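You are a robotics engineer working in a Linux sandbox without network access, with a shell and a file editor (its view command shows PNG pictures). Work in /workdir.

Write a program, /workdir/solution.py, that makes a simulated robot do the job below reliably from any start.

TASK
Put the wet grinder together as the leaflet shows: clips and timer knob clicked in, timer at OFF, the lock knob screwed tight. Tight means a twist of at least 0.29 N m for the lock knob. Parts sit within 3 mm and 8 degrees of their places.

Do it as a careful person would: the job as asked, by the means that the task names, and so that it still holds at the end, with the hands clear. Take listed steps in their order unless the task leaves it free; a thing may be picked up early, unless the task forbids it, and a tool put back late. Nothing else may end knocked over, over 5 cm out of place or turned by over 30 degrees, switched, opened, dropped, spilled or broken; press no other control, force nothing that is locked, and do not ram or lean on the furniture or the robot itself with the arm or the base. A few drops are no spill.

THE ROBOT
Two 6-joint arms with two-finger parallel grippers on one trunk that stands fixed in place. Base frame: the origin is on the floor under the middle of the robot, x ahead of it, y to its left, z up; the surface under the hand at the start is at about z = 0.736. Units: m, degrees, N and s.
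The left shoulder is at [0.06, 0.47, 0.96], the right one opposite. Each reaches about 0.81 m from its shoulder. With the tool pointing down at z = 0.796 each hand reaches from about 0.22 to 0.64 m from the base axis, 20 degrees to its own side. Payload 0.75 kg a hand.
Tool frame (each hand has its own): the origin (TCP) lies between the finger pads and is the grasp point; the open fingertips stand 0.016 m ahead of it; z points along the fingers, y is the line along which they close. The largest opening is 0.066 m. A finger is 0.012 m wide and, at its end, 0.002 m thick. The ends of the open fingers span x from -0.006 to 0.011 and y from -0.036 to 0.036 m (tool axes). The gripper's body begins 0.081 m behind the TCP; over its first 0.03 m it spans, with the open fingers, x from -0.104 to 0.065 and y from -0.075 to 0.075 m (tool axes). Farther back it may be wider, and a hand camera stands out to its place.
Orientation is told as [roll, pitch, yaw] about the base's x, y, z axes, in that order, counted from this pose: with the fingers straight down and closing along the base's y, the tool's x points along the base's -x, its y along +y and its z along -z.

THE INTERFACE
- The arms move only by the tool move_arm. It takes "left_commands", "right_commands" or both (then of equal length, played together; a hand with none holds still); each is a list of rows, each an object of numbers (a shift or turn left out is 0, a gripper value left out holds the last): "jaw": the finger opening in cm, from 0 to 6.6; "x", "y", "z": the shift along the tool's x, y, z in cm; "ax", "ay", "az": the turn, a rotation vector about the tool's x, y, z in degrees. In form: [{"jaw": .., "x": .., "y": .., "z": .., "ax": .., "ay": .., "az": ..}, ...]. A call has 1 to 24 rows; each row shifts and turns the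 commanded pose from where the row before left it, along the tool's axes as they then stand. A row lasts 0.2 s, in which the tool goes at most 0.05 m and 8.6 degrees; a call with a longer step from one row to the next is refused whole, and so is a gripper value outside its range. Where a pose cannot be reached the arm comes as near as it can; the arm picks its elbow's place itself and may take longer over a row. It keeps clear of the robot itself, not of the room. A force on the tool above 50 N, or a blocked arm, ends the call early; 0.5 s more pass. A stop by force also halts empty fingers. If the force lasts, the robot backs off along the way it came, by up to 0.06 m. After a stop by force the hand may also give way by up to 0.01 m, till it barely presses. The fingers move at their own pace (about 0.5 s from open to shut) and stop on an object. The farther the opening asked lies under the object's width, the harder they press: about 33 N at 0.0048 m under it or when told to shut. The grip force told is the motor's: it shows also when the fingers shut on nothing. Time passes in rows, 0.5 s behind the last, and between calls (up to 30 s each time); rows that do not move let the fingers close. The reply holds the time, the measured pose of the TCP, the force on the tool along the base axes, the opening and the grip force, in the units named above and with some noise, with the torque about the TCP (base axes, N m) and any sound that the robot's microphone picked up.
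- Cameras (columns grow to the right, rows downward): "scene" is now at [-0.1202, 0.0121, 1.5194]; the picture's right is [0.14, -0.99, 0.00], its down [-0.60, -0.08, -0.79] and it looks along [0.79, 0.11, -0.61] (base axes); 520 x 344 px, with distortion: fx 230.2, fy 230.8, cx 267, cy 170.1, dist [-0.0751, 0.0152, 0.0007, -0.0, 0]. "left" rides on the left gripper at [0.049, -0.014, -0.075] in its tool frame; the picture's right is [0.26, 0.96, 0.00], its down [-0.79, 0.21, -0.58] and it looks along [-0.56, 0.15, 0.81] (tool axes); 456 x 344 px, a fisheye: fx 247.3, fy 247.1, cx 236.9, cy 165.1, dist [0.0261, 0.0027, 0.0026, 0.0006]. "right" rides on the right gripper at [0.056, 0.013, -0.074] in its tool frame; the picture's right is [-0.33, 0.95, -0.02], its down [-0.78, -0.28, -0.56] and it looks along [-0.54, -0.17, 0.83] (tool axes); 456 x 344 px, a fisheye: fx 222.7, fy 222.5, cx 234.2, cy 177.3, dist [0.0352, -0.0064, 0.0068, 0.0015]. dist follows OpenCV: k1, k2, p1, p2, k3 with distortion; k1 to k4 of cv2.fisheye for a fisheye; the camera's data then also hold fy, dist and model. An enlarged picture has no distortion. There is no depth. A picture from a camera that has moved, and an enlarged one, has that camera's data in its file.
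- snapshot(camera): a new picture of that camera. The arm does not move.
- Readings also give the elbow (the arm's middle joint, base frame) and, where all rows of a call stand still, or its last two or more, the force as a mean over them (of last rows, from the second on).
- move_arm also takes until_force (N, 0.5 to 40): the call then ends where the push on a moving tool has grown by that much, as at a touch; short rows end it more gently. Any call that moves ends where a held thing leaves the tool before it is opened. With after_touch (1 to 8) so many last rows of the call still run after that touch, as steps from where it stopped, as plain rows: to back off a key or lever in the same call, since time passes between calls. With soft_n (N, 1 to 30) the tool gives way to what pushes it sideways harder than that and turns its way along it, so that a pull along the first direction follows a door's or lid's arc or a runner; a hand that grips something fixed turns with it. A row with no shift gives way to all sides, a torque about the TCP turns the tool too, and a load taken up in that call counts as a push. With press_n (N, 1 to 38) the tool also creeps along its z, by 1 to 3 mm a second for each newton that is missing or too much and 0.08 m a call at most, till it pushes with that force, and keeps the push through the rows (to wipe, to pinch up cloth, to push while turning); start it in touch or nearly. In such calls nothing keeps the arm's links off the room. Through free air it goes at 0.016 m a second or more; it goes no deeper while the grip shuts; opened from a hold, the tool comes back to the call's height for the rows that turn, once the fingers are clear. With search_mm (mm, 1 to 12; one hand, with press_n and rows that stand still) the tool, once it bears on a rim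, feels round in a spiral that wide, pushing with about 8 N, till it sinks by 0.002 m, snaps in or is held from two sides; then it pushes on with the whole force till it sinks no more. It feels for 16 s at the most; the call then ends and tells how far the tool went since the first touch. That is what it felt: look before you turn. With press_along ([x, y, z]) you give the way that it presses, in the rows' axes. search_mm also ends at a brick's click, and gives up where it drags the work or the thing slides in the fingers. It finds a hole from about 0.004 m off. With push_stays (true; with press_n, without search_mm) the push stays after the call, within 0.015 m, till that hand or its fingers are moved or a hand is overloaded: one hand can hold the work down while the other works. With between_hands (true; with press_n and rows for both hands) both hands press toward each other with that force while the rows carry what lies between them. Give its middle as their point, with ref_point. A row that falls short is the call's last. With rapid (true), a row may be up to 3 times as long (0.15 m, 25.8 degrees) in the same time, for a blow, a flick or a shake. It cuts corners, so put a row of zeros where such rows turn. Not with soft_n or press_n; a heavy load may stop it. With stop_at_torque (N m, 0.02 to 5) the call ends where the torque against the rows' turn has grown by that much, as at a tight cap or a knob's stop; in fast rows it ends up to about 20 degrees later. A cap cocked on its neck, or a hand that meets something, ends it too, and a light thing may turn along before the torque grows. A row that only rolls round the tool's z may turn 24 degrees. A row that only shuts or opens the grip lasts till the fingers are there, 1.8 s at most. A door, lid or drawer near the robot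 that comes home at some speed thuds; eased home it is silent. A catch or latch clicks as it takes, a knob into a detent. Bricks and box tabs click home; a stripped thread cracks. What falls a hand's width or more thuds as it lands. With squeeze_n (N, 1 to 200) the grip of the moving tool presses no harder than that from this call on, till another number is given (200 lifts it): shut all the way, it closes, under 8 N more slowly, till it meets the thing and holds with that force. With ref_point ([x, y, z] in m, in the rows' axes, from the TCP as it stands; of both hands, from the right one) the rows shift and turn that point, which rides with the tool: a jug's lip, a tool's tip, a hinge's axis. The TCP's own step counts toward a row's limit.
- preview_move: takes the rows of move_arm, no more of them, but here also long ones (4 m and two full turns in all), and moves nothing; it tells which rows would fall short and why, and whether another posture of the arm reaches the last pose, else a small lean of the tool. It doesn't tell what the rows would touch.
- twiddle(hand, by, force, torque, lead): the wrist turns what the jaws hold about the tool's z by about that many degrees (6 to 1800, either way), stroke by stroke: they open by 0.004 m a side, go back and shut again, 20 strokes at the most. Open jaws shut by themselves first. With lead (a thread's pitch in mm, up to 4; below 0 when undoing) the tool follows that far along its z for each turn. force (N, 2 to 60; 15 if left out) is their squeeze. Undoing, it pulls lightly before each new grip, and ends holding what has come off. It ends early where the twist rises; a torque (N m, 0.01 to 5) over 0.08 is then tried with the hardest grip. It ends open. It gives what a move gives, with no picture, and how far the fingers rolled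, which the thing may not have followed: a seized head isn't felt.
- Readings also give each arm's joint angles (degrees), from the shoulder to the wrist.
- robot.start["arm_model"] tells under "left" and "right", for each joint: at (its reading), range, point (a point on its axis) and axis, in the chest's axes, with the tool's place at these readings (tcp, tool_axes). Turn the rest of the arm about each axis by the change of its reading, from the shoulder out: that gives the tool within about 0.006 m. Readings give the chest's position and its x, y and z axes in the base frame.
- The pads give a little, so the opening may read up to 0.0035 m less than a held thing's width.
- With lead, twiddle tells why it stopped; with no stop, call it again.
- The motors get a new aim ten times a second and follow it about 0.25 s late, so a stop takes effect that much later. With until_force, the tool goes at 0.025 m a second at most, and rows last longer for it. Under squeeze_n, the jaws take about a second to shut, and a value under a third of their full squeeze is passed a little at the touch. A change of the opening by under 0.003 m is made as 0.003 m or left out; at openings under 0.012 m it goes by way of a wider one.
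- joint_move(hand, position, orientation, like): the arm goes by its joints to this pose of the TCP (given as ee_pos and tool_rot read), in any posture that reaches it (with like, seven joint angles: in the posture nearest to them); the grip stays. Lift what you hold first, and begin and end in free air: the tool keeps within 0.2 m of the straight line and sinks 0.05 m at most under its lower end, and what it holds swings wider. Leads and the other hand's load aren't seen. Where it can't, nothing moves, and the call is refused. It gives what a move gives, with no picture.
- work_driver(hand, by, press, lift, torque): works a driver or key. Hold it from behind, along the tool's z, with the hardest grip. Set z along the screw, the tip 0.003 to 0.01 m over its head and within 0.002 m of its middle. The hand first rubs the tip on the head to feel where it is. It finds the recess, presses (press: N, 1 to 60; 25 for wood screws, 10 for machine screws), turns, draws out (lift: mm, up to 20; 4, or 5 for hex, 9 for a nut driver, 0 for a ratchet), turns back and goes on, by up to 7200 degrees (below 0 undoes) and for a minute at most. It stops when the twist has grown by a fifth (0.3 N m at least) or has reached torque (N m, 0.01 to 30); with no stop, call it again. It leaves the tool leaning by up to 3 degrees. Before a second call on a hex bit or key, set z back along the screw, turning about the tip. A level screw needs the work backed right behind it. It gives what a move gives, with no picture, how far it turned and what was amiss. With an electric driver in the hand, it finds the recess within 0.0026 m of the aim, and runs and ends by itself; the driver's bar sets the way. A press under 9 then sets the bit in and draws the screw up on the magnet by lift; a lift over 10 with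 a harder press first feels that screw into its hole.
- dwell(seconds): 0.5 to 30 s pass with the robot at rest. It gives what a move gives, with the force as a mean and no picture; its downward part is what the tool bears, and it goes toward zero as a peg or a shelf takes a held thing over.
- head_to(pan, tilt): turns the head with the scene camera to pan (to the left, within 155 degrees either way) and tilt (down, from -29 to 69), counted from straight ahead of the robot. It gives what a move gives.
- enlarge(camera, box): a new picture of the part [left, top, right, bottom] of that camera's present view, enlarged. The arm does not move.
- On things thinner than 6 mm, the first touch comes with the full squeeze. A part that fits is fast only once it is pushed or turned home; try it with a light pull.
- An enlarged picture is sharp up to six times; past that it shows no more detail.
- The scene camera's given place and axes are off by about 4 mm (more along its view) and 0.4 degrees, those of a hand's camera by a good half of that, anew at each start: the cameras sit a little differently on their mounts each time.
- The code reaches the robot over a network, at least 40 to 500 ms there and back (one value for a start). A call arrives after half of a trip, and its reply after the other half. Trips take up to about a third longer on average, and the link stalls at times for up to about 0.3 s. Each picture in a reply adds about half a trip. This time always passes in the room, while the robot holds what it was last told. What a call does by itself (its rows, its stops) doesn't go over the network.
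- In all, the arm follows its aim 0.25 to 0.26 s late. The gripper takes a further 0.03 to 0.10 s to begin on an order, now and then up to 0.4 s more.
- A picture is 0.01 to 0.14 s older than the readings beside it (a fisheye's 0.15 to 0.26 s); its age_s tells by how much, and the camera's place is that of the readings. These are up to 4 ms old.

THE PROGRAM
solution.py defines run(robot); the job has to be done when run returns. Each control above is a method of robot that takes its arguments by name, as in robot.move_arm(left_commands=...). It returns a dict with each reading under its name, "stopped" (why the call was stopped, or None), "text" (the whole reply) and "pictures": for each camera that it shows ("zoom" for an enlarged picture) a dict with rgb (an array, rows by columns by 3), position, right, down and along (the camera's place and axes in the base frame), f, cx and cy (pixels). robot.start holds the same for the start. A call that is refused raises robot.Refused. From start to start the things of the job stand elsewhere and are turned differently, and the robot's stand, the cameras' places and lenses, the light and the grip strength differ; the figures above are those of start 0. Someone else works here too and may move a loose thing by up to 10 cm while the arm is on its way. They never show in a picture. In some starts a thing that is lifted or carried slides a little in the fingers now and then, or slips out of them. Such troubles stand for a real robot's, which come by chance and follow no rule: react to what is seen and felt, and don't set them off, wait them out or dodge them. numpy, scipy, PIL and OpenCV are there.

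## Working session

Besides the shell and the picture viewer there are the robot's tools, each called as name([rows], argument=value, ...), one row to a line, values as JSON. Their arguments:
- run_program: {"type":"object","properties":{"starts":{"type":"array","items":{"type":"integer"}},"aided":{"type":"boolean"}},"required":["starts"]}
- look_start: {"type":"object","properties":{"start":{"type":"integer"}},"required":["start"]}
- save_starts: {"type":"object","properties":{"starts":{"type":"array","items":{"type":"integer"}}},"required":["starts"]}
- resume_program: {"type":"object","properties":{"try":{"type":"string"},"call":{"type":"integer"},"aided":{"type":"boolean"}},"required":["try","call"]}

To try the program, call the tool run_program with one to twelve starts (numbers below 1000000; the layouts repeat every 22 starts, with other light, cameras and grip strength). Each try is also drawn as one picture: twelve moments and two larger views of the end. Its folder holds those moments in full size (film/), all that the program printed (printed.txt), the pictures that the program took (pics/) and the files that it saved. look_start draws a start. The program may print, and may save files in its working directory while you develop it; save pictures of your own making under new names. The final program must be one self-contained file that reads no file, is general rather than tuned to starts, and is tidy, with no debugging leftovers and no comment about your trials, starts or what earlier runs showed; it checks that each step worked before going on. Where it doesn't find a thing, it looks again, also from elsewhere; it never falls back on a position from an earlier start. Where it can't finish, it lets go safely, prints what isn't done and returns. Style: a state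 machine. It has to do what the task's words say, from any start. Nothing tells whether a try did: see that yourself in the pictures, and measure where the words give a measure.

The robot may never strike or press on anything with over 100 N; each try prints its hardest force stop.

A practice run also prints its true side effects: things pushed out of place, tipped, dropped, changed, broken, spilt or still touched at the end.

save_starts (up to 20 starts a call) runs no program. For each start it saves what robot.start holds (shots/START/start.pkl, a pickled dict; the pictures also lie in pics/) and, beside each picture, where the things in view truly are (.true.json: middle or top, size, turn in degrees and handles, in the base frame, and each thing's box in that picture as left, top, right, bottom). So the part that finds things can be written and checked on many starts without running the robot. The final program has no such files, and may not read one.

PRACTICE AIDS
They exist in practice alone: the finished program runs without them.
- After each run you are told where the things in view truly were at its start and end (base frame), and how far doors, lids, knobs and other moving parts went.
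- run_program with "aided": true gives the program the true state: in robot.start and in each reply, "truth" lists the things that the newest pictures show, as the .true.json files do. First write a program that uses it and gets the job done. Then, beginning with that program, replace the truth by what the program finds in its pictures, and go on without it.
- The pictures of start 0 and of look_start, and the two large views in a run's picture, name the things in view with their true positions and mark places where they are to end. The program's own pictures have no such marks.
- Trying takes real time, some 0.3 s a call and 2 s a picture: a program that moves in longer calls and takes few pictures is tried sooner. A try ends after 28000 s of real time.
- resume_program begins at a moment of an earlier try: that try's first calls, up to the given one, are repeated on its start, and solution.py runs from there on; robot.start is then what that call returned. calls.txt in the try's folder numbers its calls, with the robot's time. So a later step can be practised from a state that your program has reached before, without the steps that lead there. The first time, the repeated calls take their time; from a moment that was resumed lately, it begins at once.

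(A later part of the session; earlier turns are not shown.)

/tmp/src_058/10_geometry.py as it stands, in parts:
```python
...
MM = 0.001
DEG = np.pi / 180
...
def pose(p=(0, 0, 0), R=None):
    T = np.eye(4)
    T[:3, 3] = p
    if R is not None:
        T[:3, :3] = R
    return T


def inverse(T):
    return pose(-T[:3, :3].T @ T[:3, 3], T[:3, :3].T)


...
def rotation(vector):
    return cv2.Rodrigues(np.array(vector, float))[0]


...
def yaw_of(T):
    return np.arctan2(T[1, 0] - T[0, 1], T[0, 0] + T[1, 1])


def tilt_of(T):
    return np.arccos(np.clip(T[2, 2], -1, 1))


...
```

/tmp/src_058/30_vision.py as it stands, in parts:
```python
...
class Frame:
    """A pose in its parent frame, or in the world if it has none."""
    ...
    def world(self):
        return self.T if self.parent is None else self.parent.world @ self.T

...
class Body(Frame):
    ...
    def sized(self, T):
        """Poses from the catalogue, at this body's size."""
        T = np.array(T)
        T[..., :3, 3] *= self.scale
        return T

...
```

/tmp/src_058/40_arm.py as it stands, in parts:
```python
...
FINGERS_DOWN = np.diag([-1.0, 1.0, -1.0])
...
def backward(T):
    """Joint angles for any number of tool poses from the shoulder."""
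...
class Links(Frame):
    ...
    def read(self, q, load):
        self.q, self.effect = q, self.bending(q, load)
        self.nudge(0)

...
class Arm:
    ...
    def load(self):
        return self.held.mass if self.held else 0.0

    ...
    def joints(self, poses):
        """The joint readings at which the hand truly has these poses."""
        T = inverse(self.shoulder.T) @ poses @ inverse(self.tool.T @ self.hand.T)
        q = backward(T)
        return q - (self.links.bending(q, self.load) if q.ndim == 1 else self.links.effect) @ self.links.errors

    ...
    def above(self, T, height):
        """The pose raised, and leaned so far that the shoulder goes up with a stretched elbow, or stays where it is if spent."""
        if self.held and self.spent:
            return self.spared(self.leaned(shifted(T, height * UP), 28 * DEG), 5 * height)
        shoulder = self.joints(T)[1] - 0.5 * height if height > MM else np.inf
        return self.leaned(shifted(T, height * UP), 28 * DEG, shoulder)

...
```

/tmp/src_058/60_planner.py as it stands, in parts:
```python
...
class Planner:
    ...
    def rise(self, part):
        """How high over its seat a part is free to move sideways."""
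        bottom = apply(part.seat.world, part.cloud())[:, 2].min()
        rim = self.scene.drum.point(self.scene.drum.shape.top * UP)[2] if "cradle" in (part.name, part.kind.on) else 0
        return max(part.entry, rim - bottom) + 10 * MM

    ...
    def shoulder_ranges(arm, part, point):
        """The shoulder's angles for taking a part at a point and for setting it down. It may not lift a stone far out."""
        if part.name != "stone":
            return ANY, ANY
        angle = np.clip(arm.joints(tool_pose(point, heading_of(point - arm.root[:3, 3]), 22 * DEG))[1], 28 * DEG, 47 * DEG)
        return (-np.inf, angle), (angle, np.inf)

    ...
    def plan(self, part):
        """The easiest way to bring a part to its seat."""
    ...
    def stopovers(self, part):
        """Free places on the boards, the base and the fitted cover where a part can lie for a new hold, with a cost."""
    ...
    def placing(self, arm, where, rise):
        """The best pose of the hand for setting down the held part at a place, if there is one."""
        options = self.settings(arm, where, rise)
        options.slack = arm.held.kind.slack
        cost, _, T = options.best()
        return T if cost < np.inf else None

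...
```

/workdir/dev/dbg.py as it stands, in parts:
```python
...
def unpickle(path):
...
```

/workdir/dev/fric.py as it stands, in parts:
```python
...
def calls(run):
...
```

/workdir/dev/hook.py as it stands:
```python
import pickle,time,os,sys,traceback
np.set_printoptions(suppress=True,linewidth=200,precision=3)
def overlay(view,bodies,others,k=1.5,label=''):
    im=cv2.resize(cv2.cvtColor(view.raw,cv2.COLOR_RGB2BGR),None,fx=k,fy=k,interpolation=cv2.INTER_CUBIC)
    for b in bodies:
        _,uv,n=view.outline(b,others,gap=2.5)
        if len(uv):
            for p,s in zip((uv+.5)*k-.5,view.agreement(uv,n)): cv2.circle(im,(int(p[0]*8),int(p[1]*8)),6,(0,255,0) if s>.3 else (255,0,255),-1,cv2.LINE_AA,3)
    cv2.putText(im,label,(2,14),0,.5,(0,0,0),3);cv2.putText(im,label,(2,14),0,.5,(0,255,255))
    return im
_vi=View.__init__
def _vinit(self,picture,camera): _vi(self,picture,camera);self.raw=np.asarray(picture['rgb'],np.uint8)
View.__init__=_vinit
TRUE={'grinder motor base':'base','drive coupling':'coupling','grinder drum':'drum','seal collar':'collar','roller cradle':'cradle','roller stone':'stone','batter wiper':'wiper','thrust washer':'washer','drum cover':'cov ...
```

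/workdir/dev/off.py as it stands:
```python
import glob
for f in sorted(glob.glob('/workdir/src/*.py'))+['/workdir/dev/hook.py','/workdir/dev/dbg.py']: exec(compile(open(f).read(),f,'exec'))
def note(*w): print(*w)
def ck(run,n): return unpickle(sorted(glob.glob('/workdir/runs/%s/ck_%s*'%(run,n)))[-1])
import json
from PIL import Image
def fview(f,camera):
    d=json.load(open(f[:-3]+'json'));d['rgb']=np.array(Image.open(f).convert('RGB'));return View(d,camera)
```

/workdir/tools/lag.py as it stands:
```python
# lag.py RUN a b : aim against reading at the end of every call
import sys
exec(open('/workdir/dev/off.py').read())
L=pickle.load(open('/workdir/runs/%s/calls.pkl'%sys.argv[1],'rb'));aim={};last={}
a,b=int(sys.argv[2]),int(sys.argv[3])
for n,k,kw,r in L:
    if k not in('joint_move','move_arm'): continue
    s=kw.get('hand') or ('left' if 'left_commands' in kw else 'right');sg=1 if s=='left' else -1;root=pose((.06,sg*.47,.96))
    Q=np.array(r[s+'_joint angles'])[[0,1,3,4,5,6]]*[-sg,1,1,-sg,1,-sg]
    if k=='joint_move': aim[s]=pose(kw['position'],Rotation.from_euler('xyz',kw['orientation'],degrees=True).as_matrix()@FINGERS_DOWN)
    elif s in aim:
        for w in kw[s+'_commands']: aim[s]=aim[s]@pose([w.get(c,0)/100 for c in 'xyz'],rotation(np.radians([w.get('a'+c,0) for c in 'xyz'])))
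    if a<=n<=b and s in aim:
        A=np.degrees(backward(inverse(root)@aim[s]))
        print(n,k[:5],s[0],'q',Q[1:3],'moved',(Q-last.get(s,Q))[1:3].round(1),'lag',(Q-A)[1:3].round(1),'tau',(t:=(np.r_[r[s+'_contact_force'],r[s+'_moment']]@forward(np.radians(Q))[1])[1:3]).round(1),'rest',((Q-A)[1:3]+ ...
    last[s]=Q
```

```bash
cd /workdir && cat > /tmp/t6.py <<'E'
exec(open('/workdir/dev/off.py').read())
for f in sorted(glob.glob('/workdir/runs/04[2-9]*/calls.pkl')+glob.glob('/workdir/runs/05[0-9]*/calls.pkl')):
    L=pickle.load(open(f,'rb'));aim={};seq={'left':[],'right':[]}
    for n,k,kw,r in L:
        if k not in('joint_move','move_arm'): continue
        s=kw.get('hand') or ('left' if 'left_commands' in kw else 'right');sg=1 if s=='left' else -1;root=pose((.06,sg*.47,.96))
        Q=np.array(r[s+'_joint angles'])[[0,1,3,4,5,6]]*[-sg,1,1,-sg,1,-sg]
        if k=='joint_move':
            aim[s]=pose(kw['position'],Rotation.from_euler('xyz',kw['orientation'],degrees=True).as_matrix()@FINGERS_DOWN)
            S=seq[s]
            if S and S[-1][3][1]<-25:
                m=max(S,key=lambda x:x[1])
                if m[1]>42 or abs(S[-1][2][1]-1.2)>0.8: print(f.split('/')[3],s[0],'max dist %.0f at %d'%(m[1],m[0]),m[2][1:3].round(1),'home lag at',S[-1][0],S[-1][2].round(1))
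            seq[s]=[];continue
        if s not in aim: continue
        if r['stopped']: del aim[s];seq[s]=[];continue
        for w in kw[s+'_commands']: aim[s]=aim[s]@pose([w.get(c,0)/100 for c in 'xyz'],rotation(np.radians([w.get('a'+c,0) for c in 'xyz'])))
        A=np.degrees(backward(inverse(root)@aim[s]))
        seq[s].append((n,np.linalg.norm(aim[s][:3,3]-r[s+'_ee_pos'])*1000,Q-A,Q))
E
python /tmp/t6.py | sort -k5 -n | cut -c1-130
```

```text
043_start8 r max dist 3 at 436 [0.4 0.3] home lag at 436 [0.3 0.4 0.3 0.  0.1 0. ]
043_start8 r max dist 4 at 440 [0.4 0.5] home lag at 440 [ 0.   0.4  0.5 -0.1  0.1  0. ]
045_start32 l max dist 14 at 495 [0.1 1.6] home lag at 500 [-0.3  0.3  0.6  0.1  0.  -0.4]
045_start23 l max dist 15 at 394 [0.5 1. ] home lag at 400 [ 0.3  0.3  0.7  0.1 -0.3  0.3]
042_start4 l max dist 27 at 419 [2.6 0.7] home lag at 421 [-0.5  0.3  0.3  0.  -0.5 -0.3]
043_start6 l max dist 28 at 229 [2.2 1.4] home lag at 231 [-0.6  0.4  0.3 -0.3 -0.1 -0.4]
057_start19 r max dist 29 at 446 [2.1 1.9] home lag at 467 [ 0.3 -0.2  1.2 -0.3 -0.4  0.4]
054_start26 l max dist 31 at 312 [-1.6 -1.8] home lag at 314 [ 2.5 -1.8  1.7 -2.5 -1.8  1.7]
042_start7 l max dist 35 at 730 [2.8 0.7] home lag at 743 [ 0.2  0.3  0.1 -0.1 -0.4  0.5]
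043_start8 r max dist 38 at 310 [ 3.7 -0.8] home lag at 312 [ 0.7  0.1  0.4 -0.4 -0.3  0.3]
056_start14 r max dist 38 at 344 [2.8 1.1] home lag at 346 [ 0.   0.2  0.4 -0.  -0.3 -0.1]
042_start9 l max dist 39 at 539 [3.2 0.6] home lag at 549 [ 0.   0.1  0.1 -0.1  0.1  0.4]
043_start2 l max dist 41 at 487 [3.3 0.8] home lag at 500 [-0.3  0.4  0.4  0.1 -0.1  0.1]
045_start44 r max dist 41 at 195 [3.  0.9] home lag at 220 [ 0.6  0.3 -0.1 -0.1 -0.2 -0.1]
043_start8 l max dist 42 at 586 [ 4.2 -0.3] home lag at 599 [-0.3  1.8  0.2 -0.  -0.8  0.3]
045_start29 r max dist 42 at 193 [3.5 0.1] home lag at 204 [-0.1  1.1 -0.2  0.  -0.3 -0.6]
048_start24 l max dist 42 at 502 [3.  1.3] home lag at 514 [-0.6  0.5 -0.1  0.2  0.2 -0.3]
048_start27 r max dist 42 at 186 [3.2 1.1] home lag at 375 [ 0.3  1.5 -0.2  0.2 -0.9  0.3]
048_start45 r max dist 42 at 323 [3.3 0.4] home lag at 366 [-0.7  1.1 -0.2 -0.  -0.3 -1.1]
055_start26 r max dist 42 at 315 [3.1 0.9] home lag at 317 [ 0.4  1.1 -0.  -0.  -0.3  0.5]
056_start15 r max dist 42 at 119 [2.9 1.2] home lag at 122 [ 0.7  0.7  0.1 -0.3 -0.2  0.3]
058_start42 r max dist 42 at 43 [ 1.9 -0. ] home lag at 68 [ 0.1  1.3 -0.3  0.  -0.3  0. ]
042_start0 r max dist 43 at 395 [2.8 1.4] home lag at 420 [ 0.3  1.2 -0.3  0.2 -0.5 -0. ]
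042_start4 l max dist 43 at 1223 [3.4 0.4] home lag at 1235 [-0.3  0.7 -0.1  0.2  0.1 -0.2]
043_start10 l max dist 43 at 514 [3.2 0.1] home lag at 525 [ 0.1  0.8  0.3  0.1 -0.7  0.2]
043_start2 r max dist 43 at 124 [3.  1.2] home lag at 330 [ 0.7  0.9 -0.3  0.  -0.   1. ]
043_start22 r max dist 43 at 409 [3.1 0.9] home lag at 421 [ 0.3  0.8  0.   0.  -0.2 -0.2]
045_start44 l max dist 43 at 37 [ 3.4 -0.2] home lag at 55 [-0.4  1.  -0.2  0.   0.3 -0. ]
048_start24 l max dist 43 at 81 [3.7 1.3] home lag at 96 [-0.4  1.   0.1  0.1 -0.3 -0.1]
048_start24 r max dist 43 at 140 [3.9 0.1] home lag at 328 [-0.2  1.1 -0.4  0.1  0.2 -0.1]
048_start45 r max dist 43 at 125 [2.9 1.1] home lag at 313 [ 0.6  0.7 -0.  -0.2 -0.   0.5]
048_start54 l max dist 43 at 79 [3.6 1.1] home lag at 95 [-0.4  1.4 -0.2 -0.2 -0.4 -0.5]
056_start16 r max dist 43 at 399 [ 4.5 -1.6] home lag at 421 [ 0.5  1.3 -0.2 -0.4  0.   0.4]
057_start17 r max dist 43 at 454 [2.8 1.7] home lag at 465 [ 0.5  1.1 -0.2 -0.3 -0.2  0.4]
057_start21 r max dist 43 at 157 [3.3 1.5] home lag at 207 [ 0.7  1.3  0.1  0.1 -0.4  0.8]
058_start37 l max dist 43 at 250 [3.3 0.4] home lag at 252 [-0.   1.3 -0.2  0.1 -0.2  0. ]
042_start0 l max dist 44 at 278 [-4.2 -0.8] home lag at 282 [-0.7  1.7 -0.7  0.1 -0.1 -0. ]
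042_start4 r max dist 44 at 116 [3.2 1.1] home lag at 227 [-0.2  1.   0.1  0.2 -0.2 -0.8]
042_start5 r max dist 44 at 362 [3.8 1.1] home lag at 410 [ 0.7  1.   0.2 -0.1 -0.3  0.7]
042_start7 r max dist 44 at 286 [3.5 0.7] home lag at 297 [ 0.   1.1 -0.3  0.2  0.  -0.1]
043_start11 l max dist 44 at 732 [3.2 0.9] home lag at 750 [-0.8  0.8 -0.2  0.2  0.  -0.3]
043_start11 r max dist 44 at 112 [3.6 0.5] home lag at 209 [-0.1  1.  -0.1  0.1 -0.2 -0.5]
043_start8 r max dist 44 at 136 [3.  1.3] home lag at 148 [ 0.5  0.8 -0.2  0.3  0.1  0.1]
043_start8 r max dist 44 at 383 [2.9 1.3] home lag at 403 [ 0.5  1.7 -0.4 -0.  -0.4  0.3]
045_start44 r max dist 44 at 363 [ 4.6 -2. ] home lag at 388 [ 0.5  0.5  0.4 -0.  -0.1  0.3]
048_start26 r max dist 44 at 116 [3.2 1.2] home lag at 223 [-0.7  1.6 -0.8 -0.2 -0.  -1.2]
048_start54 l max dist 44 at 463 [ 3.5 -0.2] home lag at 475 [-0.6  0.7  0.5 -0.  -0.3 -0.2]
056_start15 r max dist 44 at 199 [3.3 0.5] home lag at 211 [ 0.3  0.7 -0.1  0.1  0.   0.1]
042_start1 r max dist 45 at 406 [3.4 0.5] home lag at 482 [ 0.3  0.7 -0.  -0.2 -0.6  0.4]
042_start7 r max dist 45 at 186 [3.6 1. ] home lag at 215 [ 0.5  1.3 -0.6 -0.1  0.2  0.1]
043_start1 r max dist 45 at 346 [2.4 2.5] home lag at 392 [ 0.7  0.8  0.3 -0.3 -0.4  1. ]
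043_start22 r max dist 45 at 191 [3.1 1.1] home lag at 269 [-0.   1.   0.   0.  -0.2 -0.3]
043_start3 l max dist 45 at 139 [4.3 0.5] home lag at 146 [-0.9  0.8 -0.2 -0.1 -0.1 -0.9]
043_start7 r max dist 45 at 123 [3.6 0.4] home lag at 227 [-0.5  0.9  0.1  0.1 -0.  -0.3]
045_start30 r max dist 45 at 162 [3.8 0.6] home lag at 170 [ 0.2  1.4 -0.4  0.  -0.3 -0.2]
045_start33 r max dist 45 at 188 [ 4.  -0.2] home lag at 217 [ 0.6  1.   0.  -0.  -0.3  0.3]
048_start28 r max dist 45 at 161 [3.7 0.4] home lag at 192 [ 0.2  1.5 -0.4  0.3 -0.3  0.5]
048_start45 l max dist 45 at 538 [3.2 1. ] home lag at 549 [-0.2  0.9 -0.1  0.   0.1  0.1]
056_start12 l max dist 45 at 529 [2.7 1.5] home lag at 541 [-0.5  1.  -0.8 -0.   0.6  0.1]
056_start14 l max dist 45 at 565 [-2.6 -1.8] home lag at 571 [-0.4  0.8 -0.3 -0.1  0.  -0.3]
056_start14 r max dist 45 at 181 [2.9 2.7] home lag at 308 [-0.4  1.  -0.5  0.1  0.1 -0.4]
056_start16 l max dist 45 at 584 [3.6 0.3] home lag at 597 [ 0.   0.9  0.2  0.  -0.7  0.6]
057_start17 r max dist 45 at 214 [-0.9  0.1] home lag at 297 [ 0.5  1.  -0.1 -0.  -0.   0. ]
045_start23 r max dist 46 at 116 [3.6 0.6] home lag at 273 [ 1.1  1.2 -0.4  0.1 -0.2  1.3]
045_start29 r max dist 46 at 275 [3.9 0.1] home lag at 300 [ 0.2  0.9  0.1 -0.2 -0.3  0.2]
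045_start32 l max dist 46 at 522 [2.9 1. ] home lag at 525 [-0.7  1.3 -0.5  0.2  0.1 -0.7]
048_start45 l max dist 46 at 583 [-3.9 -0.3] home lag at 590 [ 0.1  0.9  0.1 -0.2 -0.4 -0.1]
057_start18 l max dist 46 at 732 [ 3.7 -0.5] home lag at 735 [-0.3  1.3 -0.1  0.2 -0.5  0.2]
057_start20 r max dist 46 at 319 [3.5 0.5] home lag at 327 [ 0.   1.5 -0.  -0.2 -0.5 -0.1]
058_start37 r max dist 46 at 156 [3.  1.7] home lag at 185 [ 0.1  0.7  0.4  0.4 -0.5 -0.3]
042_start0 l max dist 47 at 594 [3.3 0.8] home lag at 626 [-0.4  1.3  0.2 -0.  -0.6 -0.2]
045_start30 l max dist 47 at 57 [3.6 0.6] home lag at 92 [-0.3  1.   0.  -0.  -0.1 -0.1]
045_start30 r max dist 47 at 262 [3.3 0.8] home lag at 265 [ 0.4  0.9  0.1 -0.2 -0.4  0.3]
045_start44 l max dist 47 at 588 [3.4 0.6] home lag at 600 [-0.4  1.1  0.1  0.1 -0.5 -0.2]
057_start20 l max dist 47 at 77 [4.  1.1] home lag at 92 [ 0.1  1.1 -0.2  0.1 -0.1  0.8]
043_start8 r max dist 48 at 177 [ 4.7 -0.8] home lag at 185 [ 0.7  1.4  0.   0.  -0.3  0.5]
043_start8 r max dist 48 at 244 [ 4.9 -1.1] home lag at 263 [ 0.4  1.2 -0.1 -0.1 -0.1 -0.1]
048_start54 r max dist 48 at 46 [ 1.8 -0.2] home lag at 67 [ 0.2  1.2 -0.2 -0.1 -0.4  0.2]
056_start15 r max dist 48 at 236 [3.7 1.1] home lag at 246 [-0.4  1.  -0.   0.1 -0.2 -0.7]
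042_start1 l max dist 49 at 1542 [-3.6 -0.8] home lag at 1548 [-0.2  1.2 -0.2 -0.1 -0.1 -0. ]
043_start22 l max dist 49 at 578 [ 4.4 -1.1] home lag at 591 [-0.2  1.5 -0.3  0.1 -0.5 -0.4]
043_start3 l max dist 49 at 716 [3.4 0.8] home lag at 729 [-0.7  1.1 -0.5  0.3  0.  -0.4]
043_start8 l max dist 49 at 102 [5.5 0. ] home lag at 107 [-0.9  1.6 -0.3  0.  -0.6 -0.6]
048_start31 l max dist 49 at 427 [3.5 1.6] home lag at 439 [-0.4  1.1  0.   0.  -0.4  0. ]
045_start25 r max dist 50 at 139 [3.7 0.9] home lag at 147 [ 0.9  0.6  0.1 -0.3 -0.1  0.3]
045_start29 r max dist 50 at 238 [3.8 0.6] home lag at 248 [ 0.3  1.  -0.3  0.1  0.2 -0.4]
045_start33 l max dist 50 at 534 [3.6 0.6] home lag at 546 [-0.6  0.5 -0.1  0.1 -0.  -0.5]
056_start13 l max dist 50 at 494 [3.8 0.7] home lag at 507 [ 0.1  1.4 -0.2 -0.  -0.1  0.2]
056_start15 r max dist 50 at 154 [3.5 1.4] home lag at 170 [-0.1  0.9 -0.2  0.2  0.2 -0.1]
056_start16 r max dist 50 at 131 [3.4 1.1] home lag at 211 [ 0.5  1.  -0.2 -0.4 -0.1  0.3]
043_start1 l max dist 51 at 584 [-3.9 -0.7] home lag at 590 [-0.5  1.2 -0.5  0.   0.2 -0.3]
057_start19 l max dist 51 at 474 [3.4 1.3] home lag at 486 [-1.   1.1  0.1  0.1 -0.4 -0.6]
042_start6 l max dist 52 at 84 [4.5 1.7] home lag at 95 [0.2 0.2 0.5 0.1 0.2 0.4]
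045_start30 r max dist 52 at 116 [3.7 1.2] home lag at 127 [-0.2  1.1  0.4  0.2 -0.6 -0.4]
048_start28 l max dist 52 at 80 [4.5 1.5] home lag at 92 [ 0.3  0.7  0.1  0.  -0.   0.5]
057_start20 r max dist 52 at 41 [1.6 0.1] home lag at 65 [-0.6  1.3 -0.2 -0.  -0.1 -0.8]
043_start10 r max dist 53 at 163 [5.  0.8] home lag at 331 [ 0.5  0.9  0.5 -0.1 -0.5  0.2]
045_start29 l max dist 53 at 155 [4.7 1.2] home lag at 167 [-0.5  1.2 -0.7  0.1  0.2 -0.2]
056_start14 l max dist 53 at 519 [4.  0.5] home lag at 530 [0.2 0.5 0.1 0.  0.  0.6]
057_start17 l max dist 53 at 111 [4.7 1.5] home lag at 122 [ 0.   1.1 -0.   0.1 -0.2  0.2]
057_start21 l max dist 53 at 74 [4.9 0.7] home lag at 87 [ 0.6  1.1 -0.1  0.  -0.4  1.1]
058_start40 l max dist 53 at 421 [3.4 1.3] home lag at 433 [ 0.3  1.1 -0.2  0.3 -0.   0.2]
042_start4 l max dist 54 at 83 [4.8 1.4] home lag at 96 [-0.7  1.2 -0.1  0.2 -0.4 -0. ]
048_start45 l max dist 54 at 88 [4.5 1.8] home lag at 100 [-0.3  1.  -0.1  0.2 -0.1  0.2]
058_start42 l max dist 54 at 80 [5.  0.6] home lag at 94 [-0.1  1.1 -0.1  0.  -0.   0.4]
042_start1 l max dist 55 at 371 [5.1 0.7] home lag at 383 [ 0.3  0.8 -0.6  0.   0.1  0.8]
042_start7 l max dist 55 at 103 [4.9 1.2] home lag at 115 [-0.4  0.9 -0.2  0.2 -0.  -0. ]
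043_start4 l max dist 55 at 85 [ 5.4 -0.3] home lag at 90 [-0.5  1.3 -0.1 -0.  -0.3 -0.2]
043_start7 l max dist 55 at 83 [4.6 1.8] home lag at 97 [-0.3  0.9 -0.1  0.  -0.2 -0.1]
056_start13 l max dist 55 at 539 [-3.2 -2.1] home lag at 545 [-0.5  0.9  0.3 -0.2 -0.3 -0.5]
042_start9 r max dist 57 at 103 [1.5 0.4] home lag at 130 [-0.3  0.9  0.4 -0.  -0.7 -0.3]
043_start10 l max dist 57 at 86 [4.9 1.2] home lag at 98 [-0.   0.8 -0.2 -0.1  0.2 -0.2]
058_start40 l max dist 57 at 79 [5.  1.6] home lag at 93 [-0.4  1.   0.1  0.1 -0.3 -0.2]
043_start22 l max dist 58 at 59 [4.3 0.7] home lag at 68 [-0.1  1.   0.  -0.2 -0.4  0.4]
043_start7 l max dist 58 at 573 [-4.4 -0.7] home lag at 579 [-0.1  0.7  0.1 -0.1 -0.2  0.3]
048_start26 l max dist 58 at 82 [4.7 2.5] home lag at 93 [ 0.9  0.9  0.1 -0.2 -0.1  0.9]
042_start3 l max dist 59 at 313 [1.3 0.4] home lag at 319 [ 0.   1.1 -0.5 -0.   0.2  0.1]
042_start4 r max dist 59 at 296 [-5.4 -1.4] home lag at 300 [ 0.3  0.8  0.2 -0.1 -0.2 -0.1]
043_start22 l max dist 59 at 149 [5.4 1. ] home lag at 161 [-0.3  1.3 -0.5  0.   0.4  0. ]
042_start7 l max dist 60 at 776 [-4.  -1.6] home lag at 782 [-0.2  1.2 -0.2 -0.1 -0.3  0.1]
043_start22 r max dist 60 at 609 [-5.4 -1.5] home lag at 616 [ 0.2  1.  -0.2 -0.2 -0.3 -0.1]
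045_start32 r max dist 60 at 259 [-5.3 -1.7] home lag at 322 [ 0.5  1.4 -0.7  0.   0.5  0.1]
043_start2 l max dist 61 at 82 [5.1 0.8] home lag at 102 [-0.   0.7  0.3 -0.4 -0.5  0. ]
043_start6 l max dist 61 at 87 [ 5.9 -0.1] home lag at 92 [-0.4  1.  -0.2  0.   0.  -0.2]
043_start6 r max dist 62 at 157 [5.1 0.5] home lag at 221 [-0.2  0.8  0.5  0.2 -0.3 -0.4]
042_start9 r max dist 63 at 321 [-5.9 -1.4] home lag at 388 [ 0.1  1.2 -0.4  0.1  0.2  0.2]
045_start44 l max dist 63 at 101 [5.1 0.9] home lag at 106 [ 0.9  1.   0.1 -0.2 -0.1  1.1]
056_start13 l max dist 63 at 107 [5.3 0.9] home lag at 112 [-0.9  1.1 -0.3  0.1 -0.2 -0.5]
045_start33 l max dist 64 at 86 [5.4 1.7] home lag at 100 [-0.2  1.2 -0.4  0.4 -0.1  0.3]
042_start4 r max dist 65 at 345 [-5.9 -1.6] home lag at 399 [-0.2  1.  -0.  -0.1 -0.1 -0.3]
043_start11 l max dist 65 at 85 [ 6. -0.] home lag at 90 [-0.9  1.   0.1 -0.1 -0.5 -0.7]
045_start32 l max dist 65 at 88 [5.5 0.6] home lag at 93 [ 0.1  1.2  0.1 -0.2 -0.4  0.2]
043_start4 r max dist 67 at 251 [-6.1 -1.7] home lag at 255 [-0.6  1.3 -0.4 -0.1 -0.  -1.2]
057_start19 l max dist 68 at 88 [5.4 1.7] home lag at 103 [-0.3  1.2 -0.4  0.2  0.3  0.2]
056_start14 r max dist 77 at 45 [ 2.4 -0.3] home lag at 69 [ 0.9  0.8  0.2 -0.3 -0.5  0.6]
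057_start17 l max dist 84 at 49 [2.4 0.8] home lag at 81 [ 0.   1.1 -0.3  0.2 -0.1  0.4]
057_start17 r max dist 88 at 183 [-0.   0.3] home lag at 193 [-0.3  0.9 -0.2  0.2  0.  -0.3]
```

```bash
cd /workdir && sed -e 's/m=max(S,key=lambda x:x\[1\])/m=max(S,key=lambda x:x[4])/' -e 's/if m\[1\]>42 or abs(S\[-1\]\[2\]\[1\]-1.2)>0.8:/if m[4]>39 and m[1]>45:/' -e "s/Q-A,Q))/Q-A,Q,np.linalg.norm(r[s+'_contact_force'])))/" -e "s/'max dist %.0f at %d'%(m\[1\],m\[0\])/'F %.0f dist %.0f at %d'%(m[4],m[1],m[0])/" /tmp/t6.py > /tmp/t7.py; python /tmp/t7.py | cut -c1-110 | tail -22; grep -n -E "^ *(13[6-9]|14[0-3])\b" runs/058_start42/calls.txt | cut -c1-200
```

```text
042_start4 r F 49 dist 59 at 296 [-5.4 -1.4] home lag at 300 [ 0.3  0.8  0.2 -0.1 -0.2 -0.1]
042_start4 r F 44 dist 65 at 345 [-5.9 -1.6] home lag at 399 [-0.2  1.  -0.  -0.1 -0.1 -0.3]
042_start9 r F 50 dist 63 at 321 [-5.9 -1.4] home lag at 388 [ 0.1  1.2 -0.4  0.1  0.2  0.2]
043_start11 l F 48 dist 65 at 85 [ 6. -0.] home lag at 90 [-0.9  1.   0.1 -0.1 -0.5 -0.7]
043_start22 r F 44 dist 60 at 609 [-5.4 -1.5] home lag at 616 [ 0.2  1.  -0.2 -0.2 -0.3 -0.1]
043_start4 r F 48 dist 67 at 251 [-6.1 -1.7] home lag at 255 [-0.6  1.3 -0.4 -0.1 -0.  -1.2]
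043_start6 l F 42 dist 61 at 87 [ 5.9 -0.1] home lag at 92 [-0.4  1.  -0.2  0.   0.  -0.2]
043_start6 r F 50 dist 62 at 157 [5.1 0.5] home lag at 221 [-0.2  0.8  0.5  0.2 -0.3 -0.4]
043_start8 r F 42 dist 46 at 180 [3.9 0.6] home lag at 185 [ 0.7  1.4  0.   0.  -0.3  0.5]
043_start8 r F 42 dist 48 at 244 [ 4.9 -1.1] home lag at 263 [ 0.4  1.2 -0.1 -0.1 -0.1 -0.1]
045_start29 r F 39 dist 50 at 238 [3.8 0.6] home lag at 248 [ 0.3  1.  -0.3  0.1  0.2 -0.4]
045_start29 r F 42 dist 46 at 275 [3.9 0.1] home lag at 300 [ 0.2  0.9  0.1 -0.2 -0.3  0.2]
045_start32 r F 49 dist 60 at 259 [-5.3 -1.7] home lag at 322 [ 0.5  1.4 -0.7  0.   0.5  0.1]
056_start16 r F 39 dist 46 at 185 [3.6 0.4] home lag at 211 [ 0.5  1.  -0.2 -0.4 -0.1  0.3]
136:136 309.5 s move_arm
137:137 312.7 s move_arm
138:138 313.2 s enlarge
139:139 315.4 s joint_move
140:140 317.1 s move_arm
141:141 318.1 s snapshot
142:142 321.0 s move_arm
143:143 321.5 s snapshot
```

```bash
cd /workdir && python - <<'E'
import pickle
L=pickle.load(open('/workdir/runs/058_start42/calls.pkl','rb'))
for n,k,kw,r in L:
    if 136<=n<=149: print(n,k,r.get('right_joint angles'),r.get('right_contact_force'),r.get('right_ee_pos'),{a:b for a,b in kw.items() if 'comm' not in a and a in('squeeze_n',)})
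E
```

```text
136 move_arm [45.6, 39.3, 0.0, 33.2, 11.8, 86.0, 120.4] [-3.1, -3.5, -14.1] [0.447, -0.0172, 1.0631] {}
137 move_arm [48.4, 47.1, 0.0, 40.8, 12.1, 70.6, 120.4] [0.2, 1.0, -1.7] [0.451, 0.0294, 0.9495] {}
138 enlarge None None None {}
139 joint_move [48.4, 47.1, 0.0, 40.7, 12.1, 70.9, 120.4] [2.6, 2.1, -4.2] [0.4506, 0.029, 0.9499] {}
140 move_arm [48.3, 47.1, 0.0, 39.8, 12.2, 71.2, 120.9] [28.4, 31.4, -2.7] [0.4516, 0.0302, 0.9558] {}
141 snapshot None None None {}
142 move_arm [48.7, 50.8, 0.0, 45.7, 12.2, 64.3, 118.9] [17.5, 18.4, 13.2] [0.4506, 0.0312, 0.8846] {}
143 snapshot None None None {}
144 move_arm [46.4, 53.1, 0.0, 41.6, 19.5, 69.0, 116.3] [-8.0, -8.1, 2.3] [0.4507, 0.0302, 0.8868] {}
145 snapshot None None None {}
146 move_arm [45.8, 55.4, 0.0, 37.2, 21.1, 73.0, 117.3] [28.9, 30.8, 0.5] [0.4508, 0.0298, 0.8871] {}
147 snapshot None None None {}
148 move_arm [45.6, 58.1, 0.0, 31.9, 20.9, 77.1, 118.5] [20.1, 21.2, 13.2] [0.4509, 0.0293, 0.8865] {}
149 move_arm [45.8, 59.5, 0.0, 28.8, 19.8, 79.6, 119.6] [-17.8, -19.4, -0.9] [0.4514, 0.0281, 0.8856] {}
```

```bash
cd /workdir && sed -i "s/,'rest',((Q-A)\[1:3\]+t\/4.6).round(1),/,'z',r[s+'_ee_pos'][2],/" tools/lag.py; python tools/lag.py 043_start11 82 90; echo; python tools/lag.py 043_start6 154 166; echo;  python tools/lag.py 043_start8 240 252; echo; python tools/lag.py 043_start10 160 172
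```

```text
82 move_ l q [34.2 51.4] moved [ 2.2 -4.3] lag [2.  0.4] tau [2.4 1. ] z 1.0219 w 0.0223 
83 move_ l q [34.7 50.3] moved [ 0.5 -1.1] lag [ 2.4 -0.6] tau [2.2 0.7] z 1.0228 w 0.0223 
84 move_ l q [34.7 51. ] moved [0.  0.7] lag [2.  0.9] tau [ 1.5 -0.6] z 1.0181 w 0.0223 
85 move_ l q [34.8 58.3] moved [0.1 7.3] lag [ 6. -0.] tau [ 5.9 -5.8] z 0.9791 w 0.0223 
86 move_ l q [38.2 69.6] moved [ 3.4 11.3] lag [ 1.9 -0.2] tau [-0.1 -1.5] z 0.8906 w 0.0223 
87 move_ l q [38.2 69.6] moved [0. 0.] lag [1.7 0.2] tau [1.3 2.1] z 0.8908 w 0.0303 
88 move_ l q [36.3 66.4] moved [-1.9 -3.2] lag [3.  0.7] tau [4.9 3.5] z 0.9245 w 0.0303 
90 move_ l q [-32.1 116.1] moved [-68.4  49.7] lag [1.  0.1] tau [-0.4 -4. ] z 1.0775 w 0.0303 

154 move_ r q [47.3 37.3] moved [0.1 8.1] lag [ 7.7 -5.9] tau [1.9 0.6] z 0.9641 w 0.0546 STOP
156 joint r q [47.3 38.4] moved [0.  1.1] lag [2.4 1.7] tau [8.5 8.1] z 0.9575 w 0.0546 
157 move_ r q [47.3 38.2] moved [ 0.  -0.2] lag [5.1 0.5] tau [ 2.2 -6.5] z 0.9604 w 0.0546 
159 move_ r q [47.3 44. ] moved [0.  5.8] lag [ 4.3 -0.4] tau [ 1.7 -4.3] z 0.9302 w 0.0546 
161 move_ r q [47.7 45.4] moved [0.4 1.4] lag [1.  0.8] tau [2.6 3.1] z 0.9179 w 0.0546 
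162 move_ r q [47.8 44.2] moved [ 0.1 -1.2] lag [2.5 1.1] tau [8.7 8.5] z 0.9229 w 0.0546 
163 move_ r q [47.8 44.8] moved [0.  0.6] lag [0.7 2. ] tau [-0. -1.] z 0.9202 w 0.0546 
164 move_ r q [48.2 47.7] moved [0.4 2.9] lag [0.7 0.2] tau [-1.7 -2.1] z 0.9019 w 0.0546 
165 move_ r q [46.6 52.3] moved [-1.6  4.6] lag [3.6 0.5] tau [ 0.8 -6.1] z 0.8967 w 0.0545 
166 move_ r q [46.4 52.5] moved [-0.2  0.2] lag [2.3 0.9] tau [ 1.  -1.2] z 0.8968 w 0.0545 

240 move_ r q [49.5 37.4] moved [ 0.1 -1. ] lag [2.5 0.4] tau [3.8 2.6] z 0.9331 w 0.0558 
241 move_ r q [49.5 38.3] moved [0.  0.9] lag [2.5 0.3] tau [ 2.  -0.3] z 0.9279 w 0.0558 
242 move_ r q [49.5 37.8] moved [ 0.  -0.5] lag [2.5 0.7] tau [3.7 1.2] z 0.9311 w 0.0558 
243 move_ r q [50.9 40.9] moved [1.4 3.1] lag [ 1.9 -0.8] tau [-0.4 -0.7] z 0.9002 w 0.0558 
244 move_ r q [49.9 43.6] moved [-1.   2.7] lag [ 4.9 -1.1] tau [ 0.7 -6.7] z 0.896 w 0.0558 
245 move_ r q [49.9 42.7] moved [ 0.  -0.9] lag [ 2.4 -0.4] tau [8.1 9.5] z 0.9015 w 0.0558 
246 move_ r q [49.9 42.4] moved [ 0.  -0.3] lag [ 1.9 -0. ] tau [3.5 4.8] z 0.9029 w 0.0629 
247 move_ r q [49.  37.1] moved [-0.9 -5.3] lag [ 3.7 -0.5] tau [4.4 2.1] z 0.9404 w 0.0629 
249 move_ r q [ 33.3 117.9] moved [-15.7  80.8] lag [0.2 0.5] tau [-2.5  1.6] z 0.8201 w 0.0387 
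251 move_ r q [ 38.9 116.1] moved [ 5.6 -1.8] lag [-0.1  0.4] tau [-2.3  1.6] z 0.7886 w 0.0387 
252 move_ r q [ 38.9 116. ] moved [ 0.  -0.1] lag [-0.1  0.3] tau [-2.2  0.4] z 0.7888 w 0.0242 

160 move_ r q [44.5 39.5] moved [15.4 10. ] lag [5.1 0.3] tau [ 0.1 -1. ] z 0.9633 w 0.0566 STOP
162 joint r q [44.5 39.5] moved [0. 0.] lag [2.4 0.3] tau [ 1.5 -1.3] z 0.9633 w 0.0566 
163 move_ r q [44.5 39. ] moved [ 0.  -0.5] lag [5.  0.8] tau [7.7 2. ] z 0.9662 w 0.0566 
165 move_ r q [44.5 47.2] moved [0.  8.2] lag [4.1 0.8] tau [ 0.9 -7.1] z 0.9238 w 0.0566 
167 move_ r q [44.5 46.4] moved [ 0.  -0.8] lag [2.5 0.6] tau [ 1.2 -1.6] z 0.9285 w 0.0566 
168 move_ r q [44.5 46.9] moved [0.  0.5] lag [2.5 0.4] tau [ 2.5 -0.3] z 0.9255 w 0.0566 
169 move_ r q [44.9 50.5] moved [0.4 3.6] lag [1.  0.2] tau [-0.3 -0.6] z 0.9025 w 0.0566 
170 move_ r q [43.9 54.3] moved [-1.   3.8] lag [3.3 0.4] tau [-0.3 -6.5] z 0.8927 w 0.0566 
171 move_ r q [43.8 54.4] moved [-0.1  0.1] lag [2.4 0.6] tau [-2.  -6.9] z 0.8925 w 0.0566 
172 move_ r q [43.8 54.8] moved [0.  0.4] lag [1.9 0.6] tau [-1.5 -5.8] z 0.8904 w 0.0636 
```

```bash
cd /workdir && cat > /tmp/t5.py <<'E'
exec(open('/workdir/dev/off.py').read())
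J=ck('058_start37','192_carry')
arm=J.arm;part=J.part
print(arm.side, arm.q/DEG, part.at, part.seat.world[:3,3], yaw_of(part.seat.world)/DEG)
b=J.planner.placing(arm, part.seat.world, part.entry + 7 * MM)
print('bearing',arm.joints(b)/DEG,180-tilt_of(b)/DEG)
g=arm.above(b,J.planner.rise(part));print(arm.joints(g)/DEG,180-tilt_of(g)/DEG,J.planner.rise(part))
J=ck('058_start37','184_choose')
part=J.part
for T in part.sized(part.kind.seats):
    part.seat=Frame(T,J.scene.cradle);p=J.planner.plan(part);print(p.cost,p.arm.side,p.spin/DEG,p.arm.joints(p.hand)/DEG,part.seat.world[:3,3],[np.array(x)/DEG for x in J.planner.shoulder_ranges(p.arm,part,part.at)])
print(J.scene.base.at,[ (b.world[:3,3], b.shape.half) for b in J.scene.boards])
E
python /tmp/t5.py; python tools/mont.py /tmp/m.png 2 1 runs/058_start37/v{193,188}.jpg; grep -n -A22 "def stone_holds\|\"stone\"" src/20_models.py | head -60
```

```text
left [-69.859  53.568  53.202  26.178  62.854 -36.73 ] [ 0.346 -0.074  0.809] [0.388 0.171 0.878] 96.48260915596504
bearing [ -44.928   45.328   57.496    7.38   109.099 -138.629] 30.84422118094008
[ -44.762   53.575   28.794    9.276  138.167 -134.609] 39.46052842949206 0.08617828764287704
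12.578759175573321 left 0.0 [-69.944  53.109  61.464  31.569  51.321 -44.266] [0.388 0.171 0.878] [array([-inf,  47.]), array([47., inf])]
13.810391969243407 left 165.0 [-69.944  53.109  61.464  31.569  51.321 -44.266] [0.398 0.082 0.878] [array([-inf,  47.]), array([47., inf])]
[0.393 0.126 0.743] [(array([-0.   , -0.   ,  0.742]), array([0.204, 0.166, 0.055])), (array([-0.   , -0.   ,  0.742]), array([0.242, 0.14 , 0.055]))]
35:ALLOWANCES = {"stone": pose((MM, 0, 0)),  # its axle has to pass the cradle's hub
36-              "clip": pose((-0.5 * MM, 0, 0)) @ about(0.012 * UP, rot_y(-3 * DEG))}  # it is to lean on its stone and not away
37-
38-
39-def base_shape():
40-    return Shape(cushion(-155.3, 112.3, 117.5, 41, [(57.5, 0), (78, 0), (79.9, 0.5), (81.3, 1.9), (BASE_TOP, 3.8)]),
41-                 cushion(-157.7, 114.7, 120, 43.5, [(0, 0), (55, 0)], drawn=False),
42-                 Round(BASE_TOP, 200, 5.6), Round(200, 202.6, 5.6, 3.5), Round(202.6, SHAFT_TIP - 1.2, 3.5),
43-                 Round(SHAFT_TIP - 1.2, SHAFT_TIP, 3.5, 2.5),
44-                 Round(0, 0.5, 7.3, at=STUB), Round(0.5, 8.3, 2.7, at=STUB), Round(8.3, 9.3, 2.7, 1.7, at=STUB))
45-
46-
47-def drum_shape():
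48-    return Shape(Round(0, DRUM_FLOOR, 93.7, bore=6.8), Round(DRUM_FLOOR, 86, 93.7, bore=90.9), 
49-                 Round(86, 88, 95.7, bore=90.9), Round(DRUM_FLOOR, 47.5, 11.9, bore=6.8))
50-
51-
52-def cradle_shape():
53-    solids = [box(-14.5, 14.5, -14.5, 14.5, 38, 43.5), Round(43.5, 63, 12.6, bore=6.2)]
54-    for s in (-1, 1):
55-        y = s * 45.2
56-        solids += [box(-76, 76, s * 30.2, s * 35.2, 0, 6.9), box(-11.6, 11.6, s * 35.2, s * 55.8, 0, 6.9),
57-                   loft((6.9, -5.8, 5.8, y - 3.9, y + 3.9), (30.6, -5.8, 5.8, y - 3.9, y + 3.9),
--
182:        Kind("stone", stone_shape(), "grey", [a @ b for a in turns(2) for b in turns(90, rot_x)],
183-             holds((0, 0, 0), 55.8, 27, 3, depth=7), "cradle", [place(44.2, 0, 20), place(-44.2, 0, 20, 180)], 29,
184-             slack=10, mass=0.42),
185-        Kind("clip", clip_shape(), "yellow", turns(2), clip_holds(), "cradle",
186-             [place(73, 0, 26.4), place(-73, 0, 26.4, 180)], 12, [ACROSS, rot_x(np.pi)], proud=4.5),
187-        Kind("wiper", wiper_shape(), "green", turns(1), wiper_holds(), "cradle",
188-             [place(0, 45.2, 6.9, 90), place(0, -45.2, 6.9, -90)], 26, sideways + [rot_y(-np.pi / 2)], 10),
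189-        ring("sleeve", "grey", 10.5, 19.2, 177.3, 12, [ACROSS], tint=0.18),
190-        ring("washer", "yellow", 16.2, 8.6, 196.5, 7.2),
191-        Kind("lock knob", lock_shape(), "dark", turns(36), holds((0, 0, 20), 39.2, 45, depth=7), "base",
192-             [place(0, 0, 205.1)], SHAFT_TIP - 205.1, proud=9),
193-        Kind("cover", cover_shape(), "white", turns(36), holds((0, 0, 18.5), 54.3, 50, depth=7), "base",
194-             [place(0, 0, 175)], 48, mass=0.1, tint=0.3),
195-        Kind("timer knob", timer_shape(), "red", turns(1),
196-             [h for a in (0, 180) for h in holds((0, 0, 19), 10.6, 60, across=a)]
197-             + [h for a in (90, 270) for h in holds((0, 0, 19), 31, 60, across=a, cost=0.5)], "base",
198-             [place(STUB[0], STUB[1], BASE_TOP + 2.4)], 7, proud=4.5, berth=12),
199-    ]
```

View /tmp/m.png

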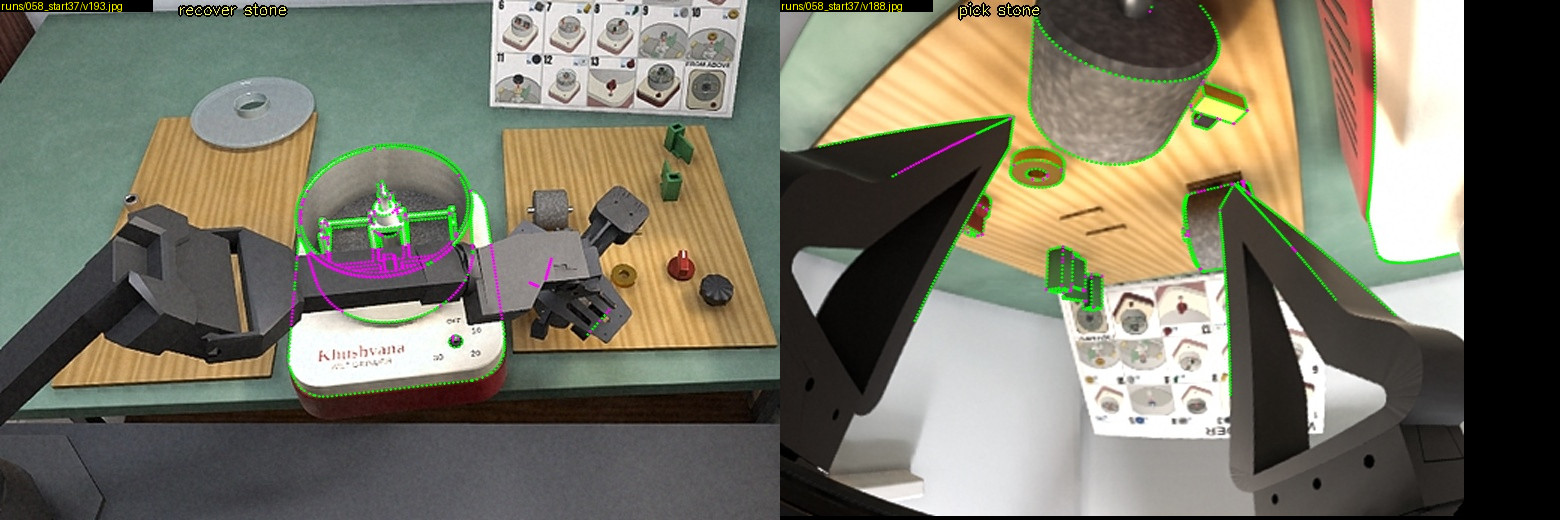

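```bash
cd /workdir && cat > /tmp/t5.py <<'E'
exec(open('/workdir/dev/off.py').read())
for run in ('058_start37','056_start15'):
  for f in sorted(glob.glob('/workdir/runs/%s/ck_*stone*'%run)):
    if any(w in f for w in('set_aside','choose','_carry')):
        J=unpickle(f);p=J.part
        if 'carry' in f and J.retries: continue
        print(f.split('/')[-1],p.at, J.plan.stopover[:3,3] if 'aside' in f else '',J.arm and (J.arm.q/DEG)[1:3])
J=ck('058_start37','168_choose');part=J.part;S=J.scene
print([ (c,w[:3,3].round(3).tolist()) for c,w in J.planner.stopovers(part)][::9])
E
python /tmp/t5.py
```

```text
ck_168_choose_stone.pkl [ 0.514 -0.179  0.78 ]  [46.072 51.498]
ck_177_carry_stone.pkl [ 0.513 -0.179  0.811]  [38.932 78.783]
ck_177_set_aside_stone.pkl [ 0.513 -0.179  0.811] [ 0.348 -0.076  0.78 ] [38.932 78.783]
ck_184_choose_stone.pkl [ 0.349 -0.075  0.78 ]  [39.484 77.401]
ck_192_carry_stone.pkl [ 0.346 -0.074  0.809]  [53.568 53.202]
ck_196_set_aside_stone.pkl [ 0.346 -0.074  0.809] [ 0.348 -0.112  0.78 ] [53.568 53.202]
ck_203_choose_stone.pkl [ 0.35  -0.109  0.779]  [53.158 53.296]
ck_210_carry_stone.pkl [ 0.349 -0.107  0.808]  [53.694 52.374]
ck_214_set_aside_stone.pkl [ 0.349 -0.107  0.808] [ 0.348 -0.112  0.78 ] [53.694 52.374]
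ck_221_choose_stone.pkl [ 0.345 -0.111  0.779]  [54.084 51.548]
ck_228_carry_stone.pkl [ 0.345 -0.107  0.809]  [51.417 57.253]
ck_230_set_aside_stone.pkl [ 0.345 -0.107  0.809] [ 0.348 -0.112  0.779] [51.417 57.253]
ck_237_choose_stone.pkl [ 0.351 -0.112  0.779]  [52.342 54.681]
ck_243_carry_stone.pkl [ 0.351 -0.108  0.807]  [54.377 50.91 ]
ck_244_set_aside_stone.pkl [ 0.351 -0.108  0.807] [ 0.348 -0.112  0.779] [54.377 50.91 ]
ck_251_choose_stone.pkl [ 0.347 -0.111  0.779]  [54.869 49.465]
ck_205_choose_stone.pkl [ 0.514 -0.176  0.78 ]  [45.533 53.688]
ck_213_choose_stone.pkl [ 0.514 -0.175  0.78 ]  None
ck_222_choose_stone.pkl [ 0.514 -0.175  0.78 ]  [27.314 69.406]
ck_230_carry_stone.pkl [ 0.515 -0.175  0.815]  [38.893 78.16 ]
ck_244_choose_stone.pkl [ 0.51  -0.068  0.776]  [51.903 32.4  ]
ck_257_choose_stone.pkl [ 0.51  -0.068  0.776]  [28.556 68.225]
ck_263_carry_stone.pkl [ 0.513 -0.077  0.81 ]  [68.084 28.401]
ck_274_set_aside_stone.pkl [ 0.491 -0.052  0.797] [0.404 0.352 0.78 ] [68.181 27.183]
ck_277_set_aside_stone.pkl [ 0.488 -0.048  0.793] [0.372 0.32  0.78 ] [67.993 27.964]
ck_280_set_aside_stone.pkl [ 0.485 -0.046  0.79 ] [0.372 0.32  0.78 ] [67.985 28.28 ]
ck_283_set_aside_stone.pkl [ 0.478 -0.038  0.788] [0.372 0.32  0.78 ] [68.01  27.908]
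ck_286_set_aside_stone.pkl [ 0.471 -0.035  0.787] [0.372 0.32  0.78 ] [68.033 27.623]
ck_289_set_aside_stone.pkl [ 0.463 -0.035  0.791] [0.372 0.32  0.78 ] [68.193 26.119]
ck_292_set_aside_stone.pkl [ 0.458 -0.035  0.789] [0.372 0.32  0.78 ] [67.985 26.784]
ck_295_set_aside_stone.pkl [ 0.451 -0.037  0.786] [0.372 0.32  0.78 ] [67.424 28.226]
ck_298_set_aside_stone.pkl [ 0.44  -0.036  0.791] [0.372 0.32  0.78 ] [67.501 26.773]
ck_301_set_aside_stone.pkl [ 0.434 -0.035  0.787] [0.372 0.32  0.78 ] [67.378 27.703]
[(np.float64(0.0), [0.348, -0.076, 0.78]), (np.float64(0.0), [0.348, -0.112, 0.78]), (np.float64(0.0), [0.348, -0.148, 0.78]), (np.float64(0.0), [0.264, 0.2, 0.854]), (np.float64(0.0), [0.348, -0.184, 0.78]), (np.float64(0.0), [0.624, -0.052, 0.78]), (np.float64(0.0), [0.624, -0.088, 0.78]), (np.float64(0.0), [0.66, -0.052, 0.78]), (np.float64(0.0), [0.612, -0.124, 0.78]), (np.float64(0.0), [0.312, 0.308, 0.78]), (np.float64(0.0), [0.66, -0.088, 0.78]), (np.float64(0.0), [0.348, 0.308, 0.78]), (np.float64(0.0), [0.648, -0.124, 0.78]), (np.float64(0.0), [0.384, 0.308, 0.78]), (np.float64(0.0), [0.624, -0.16, 0.78]), (np.float64(0.0), [0.312, 0.344, 0.78])]
```

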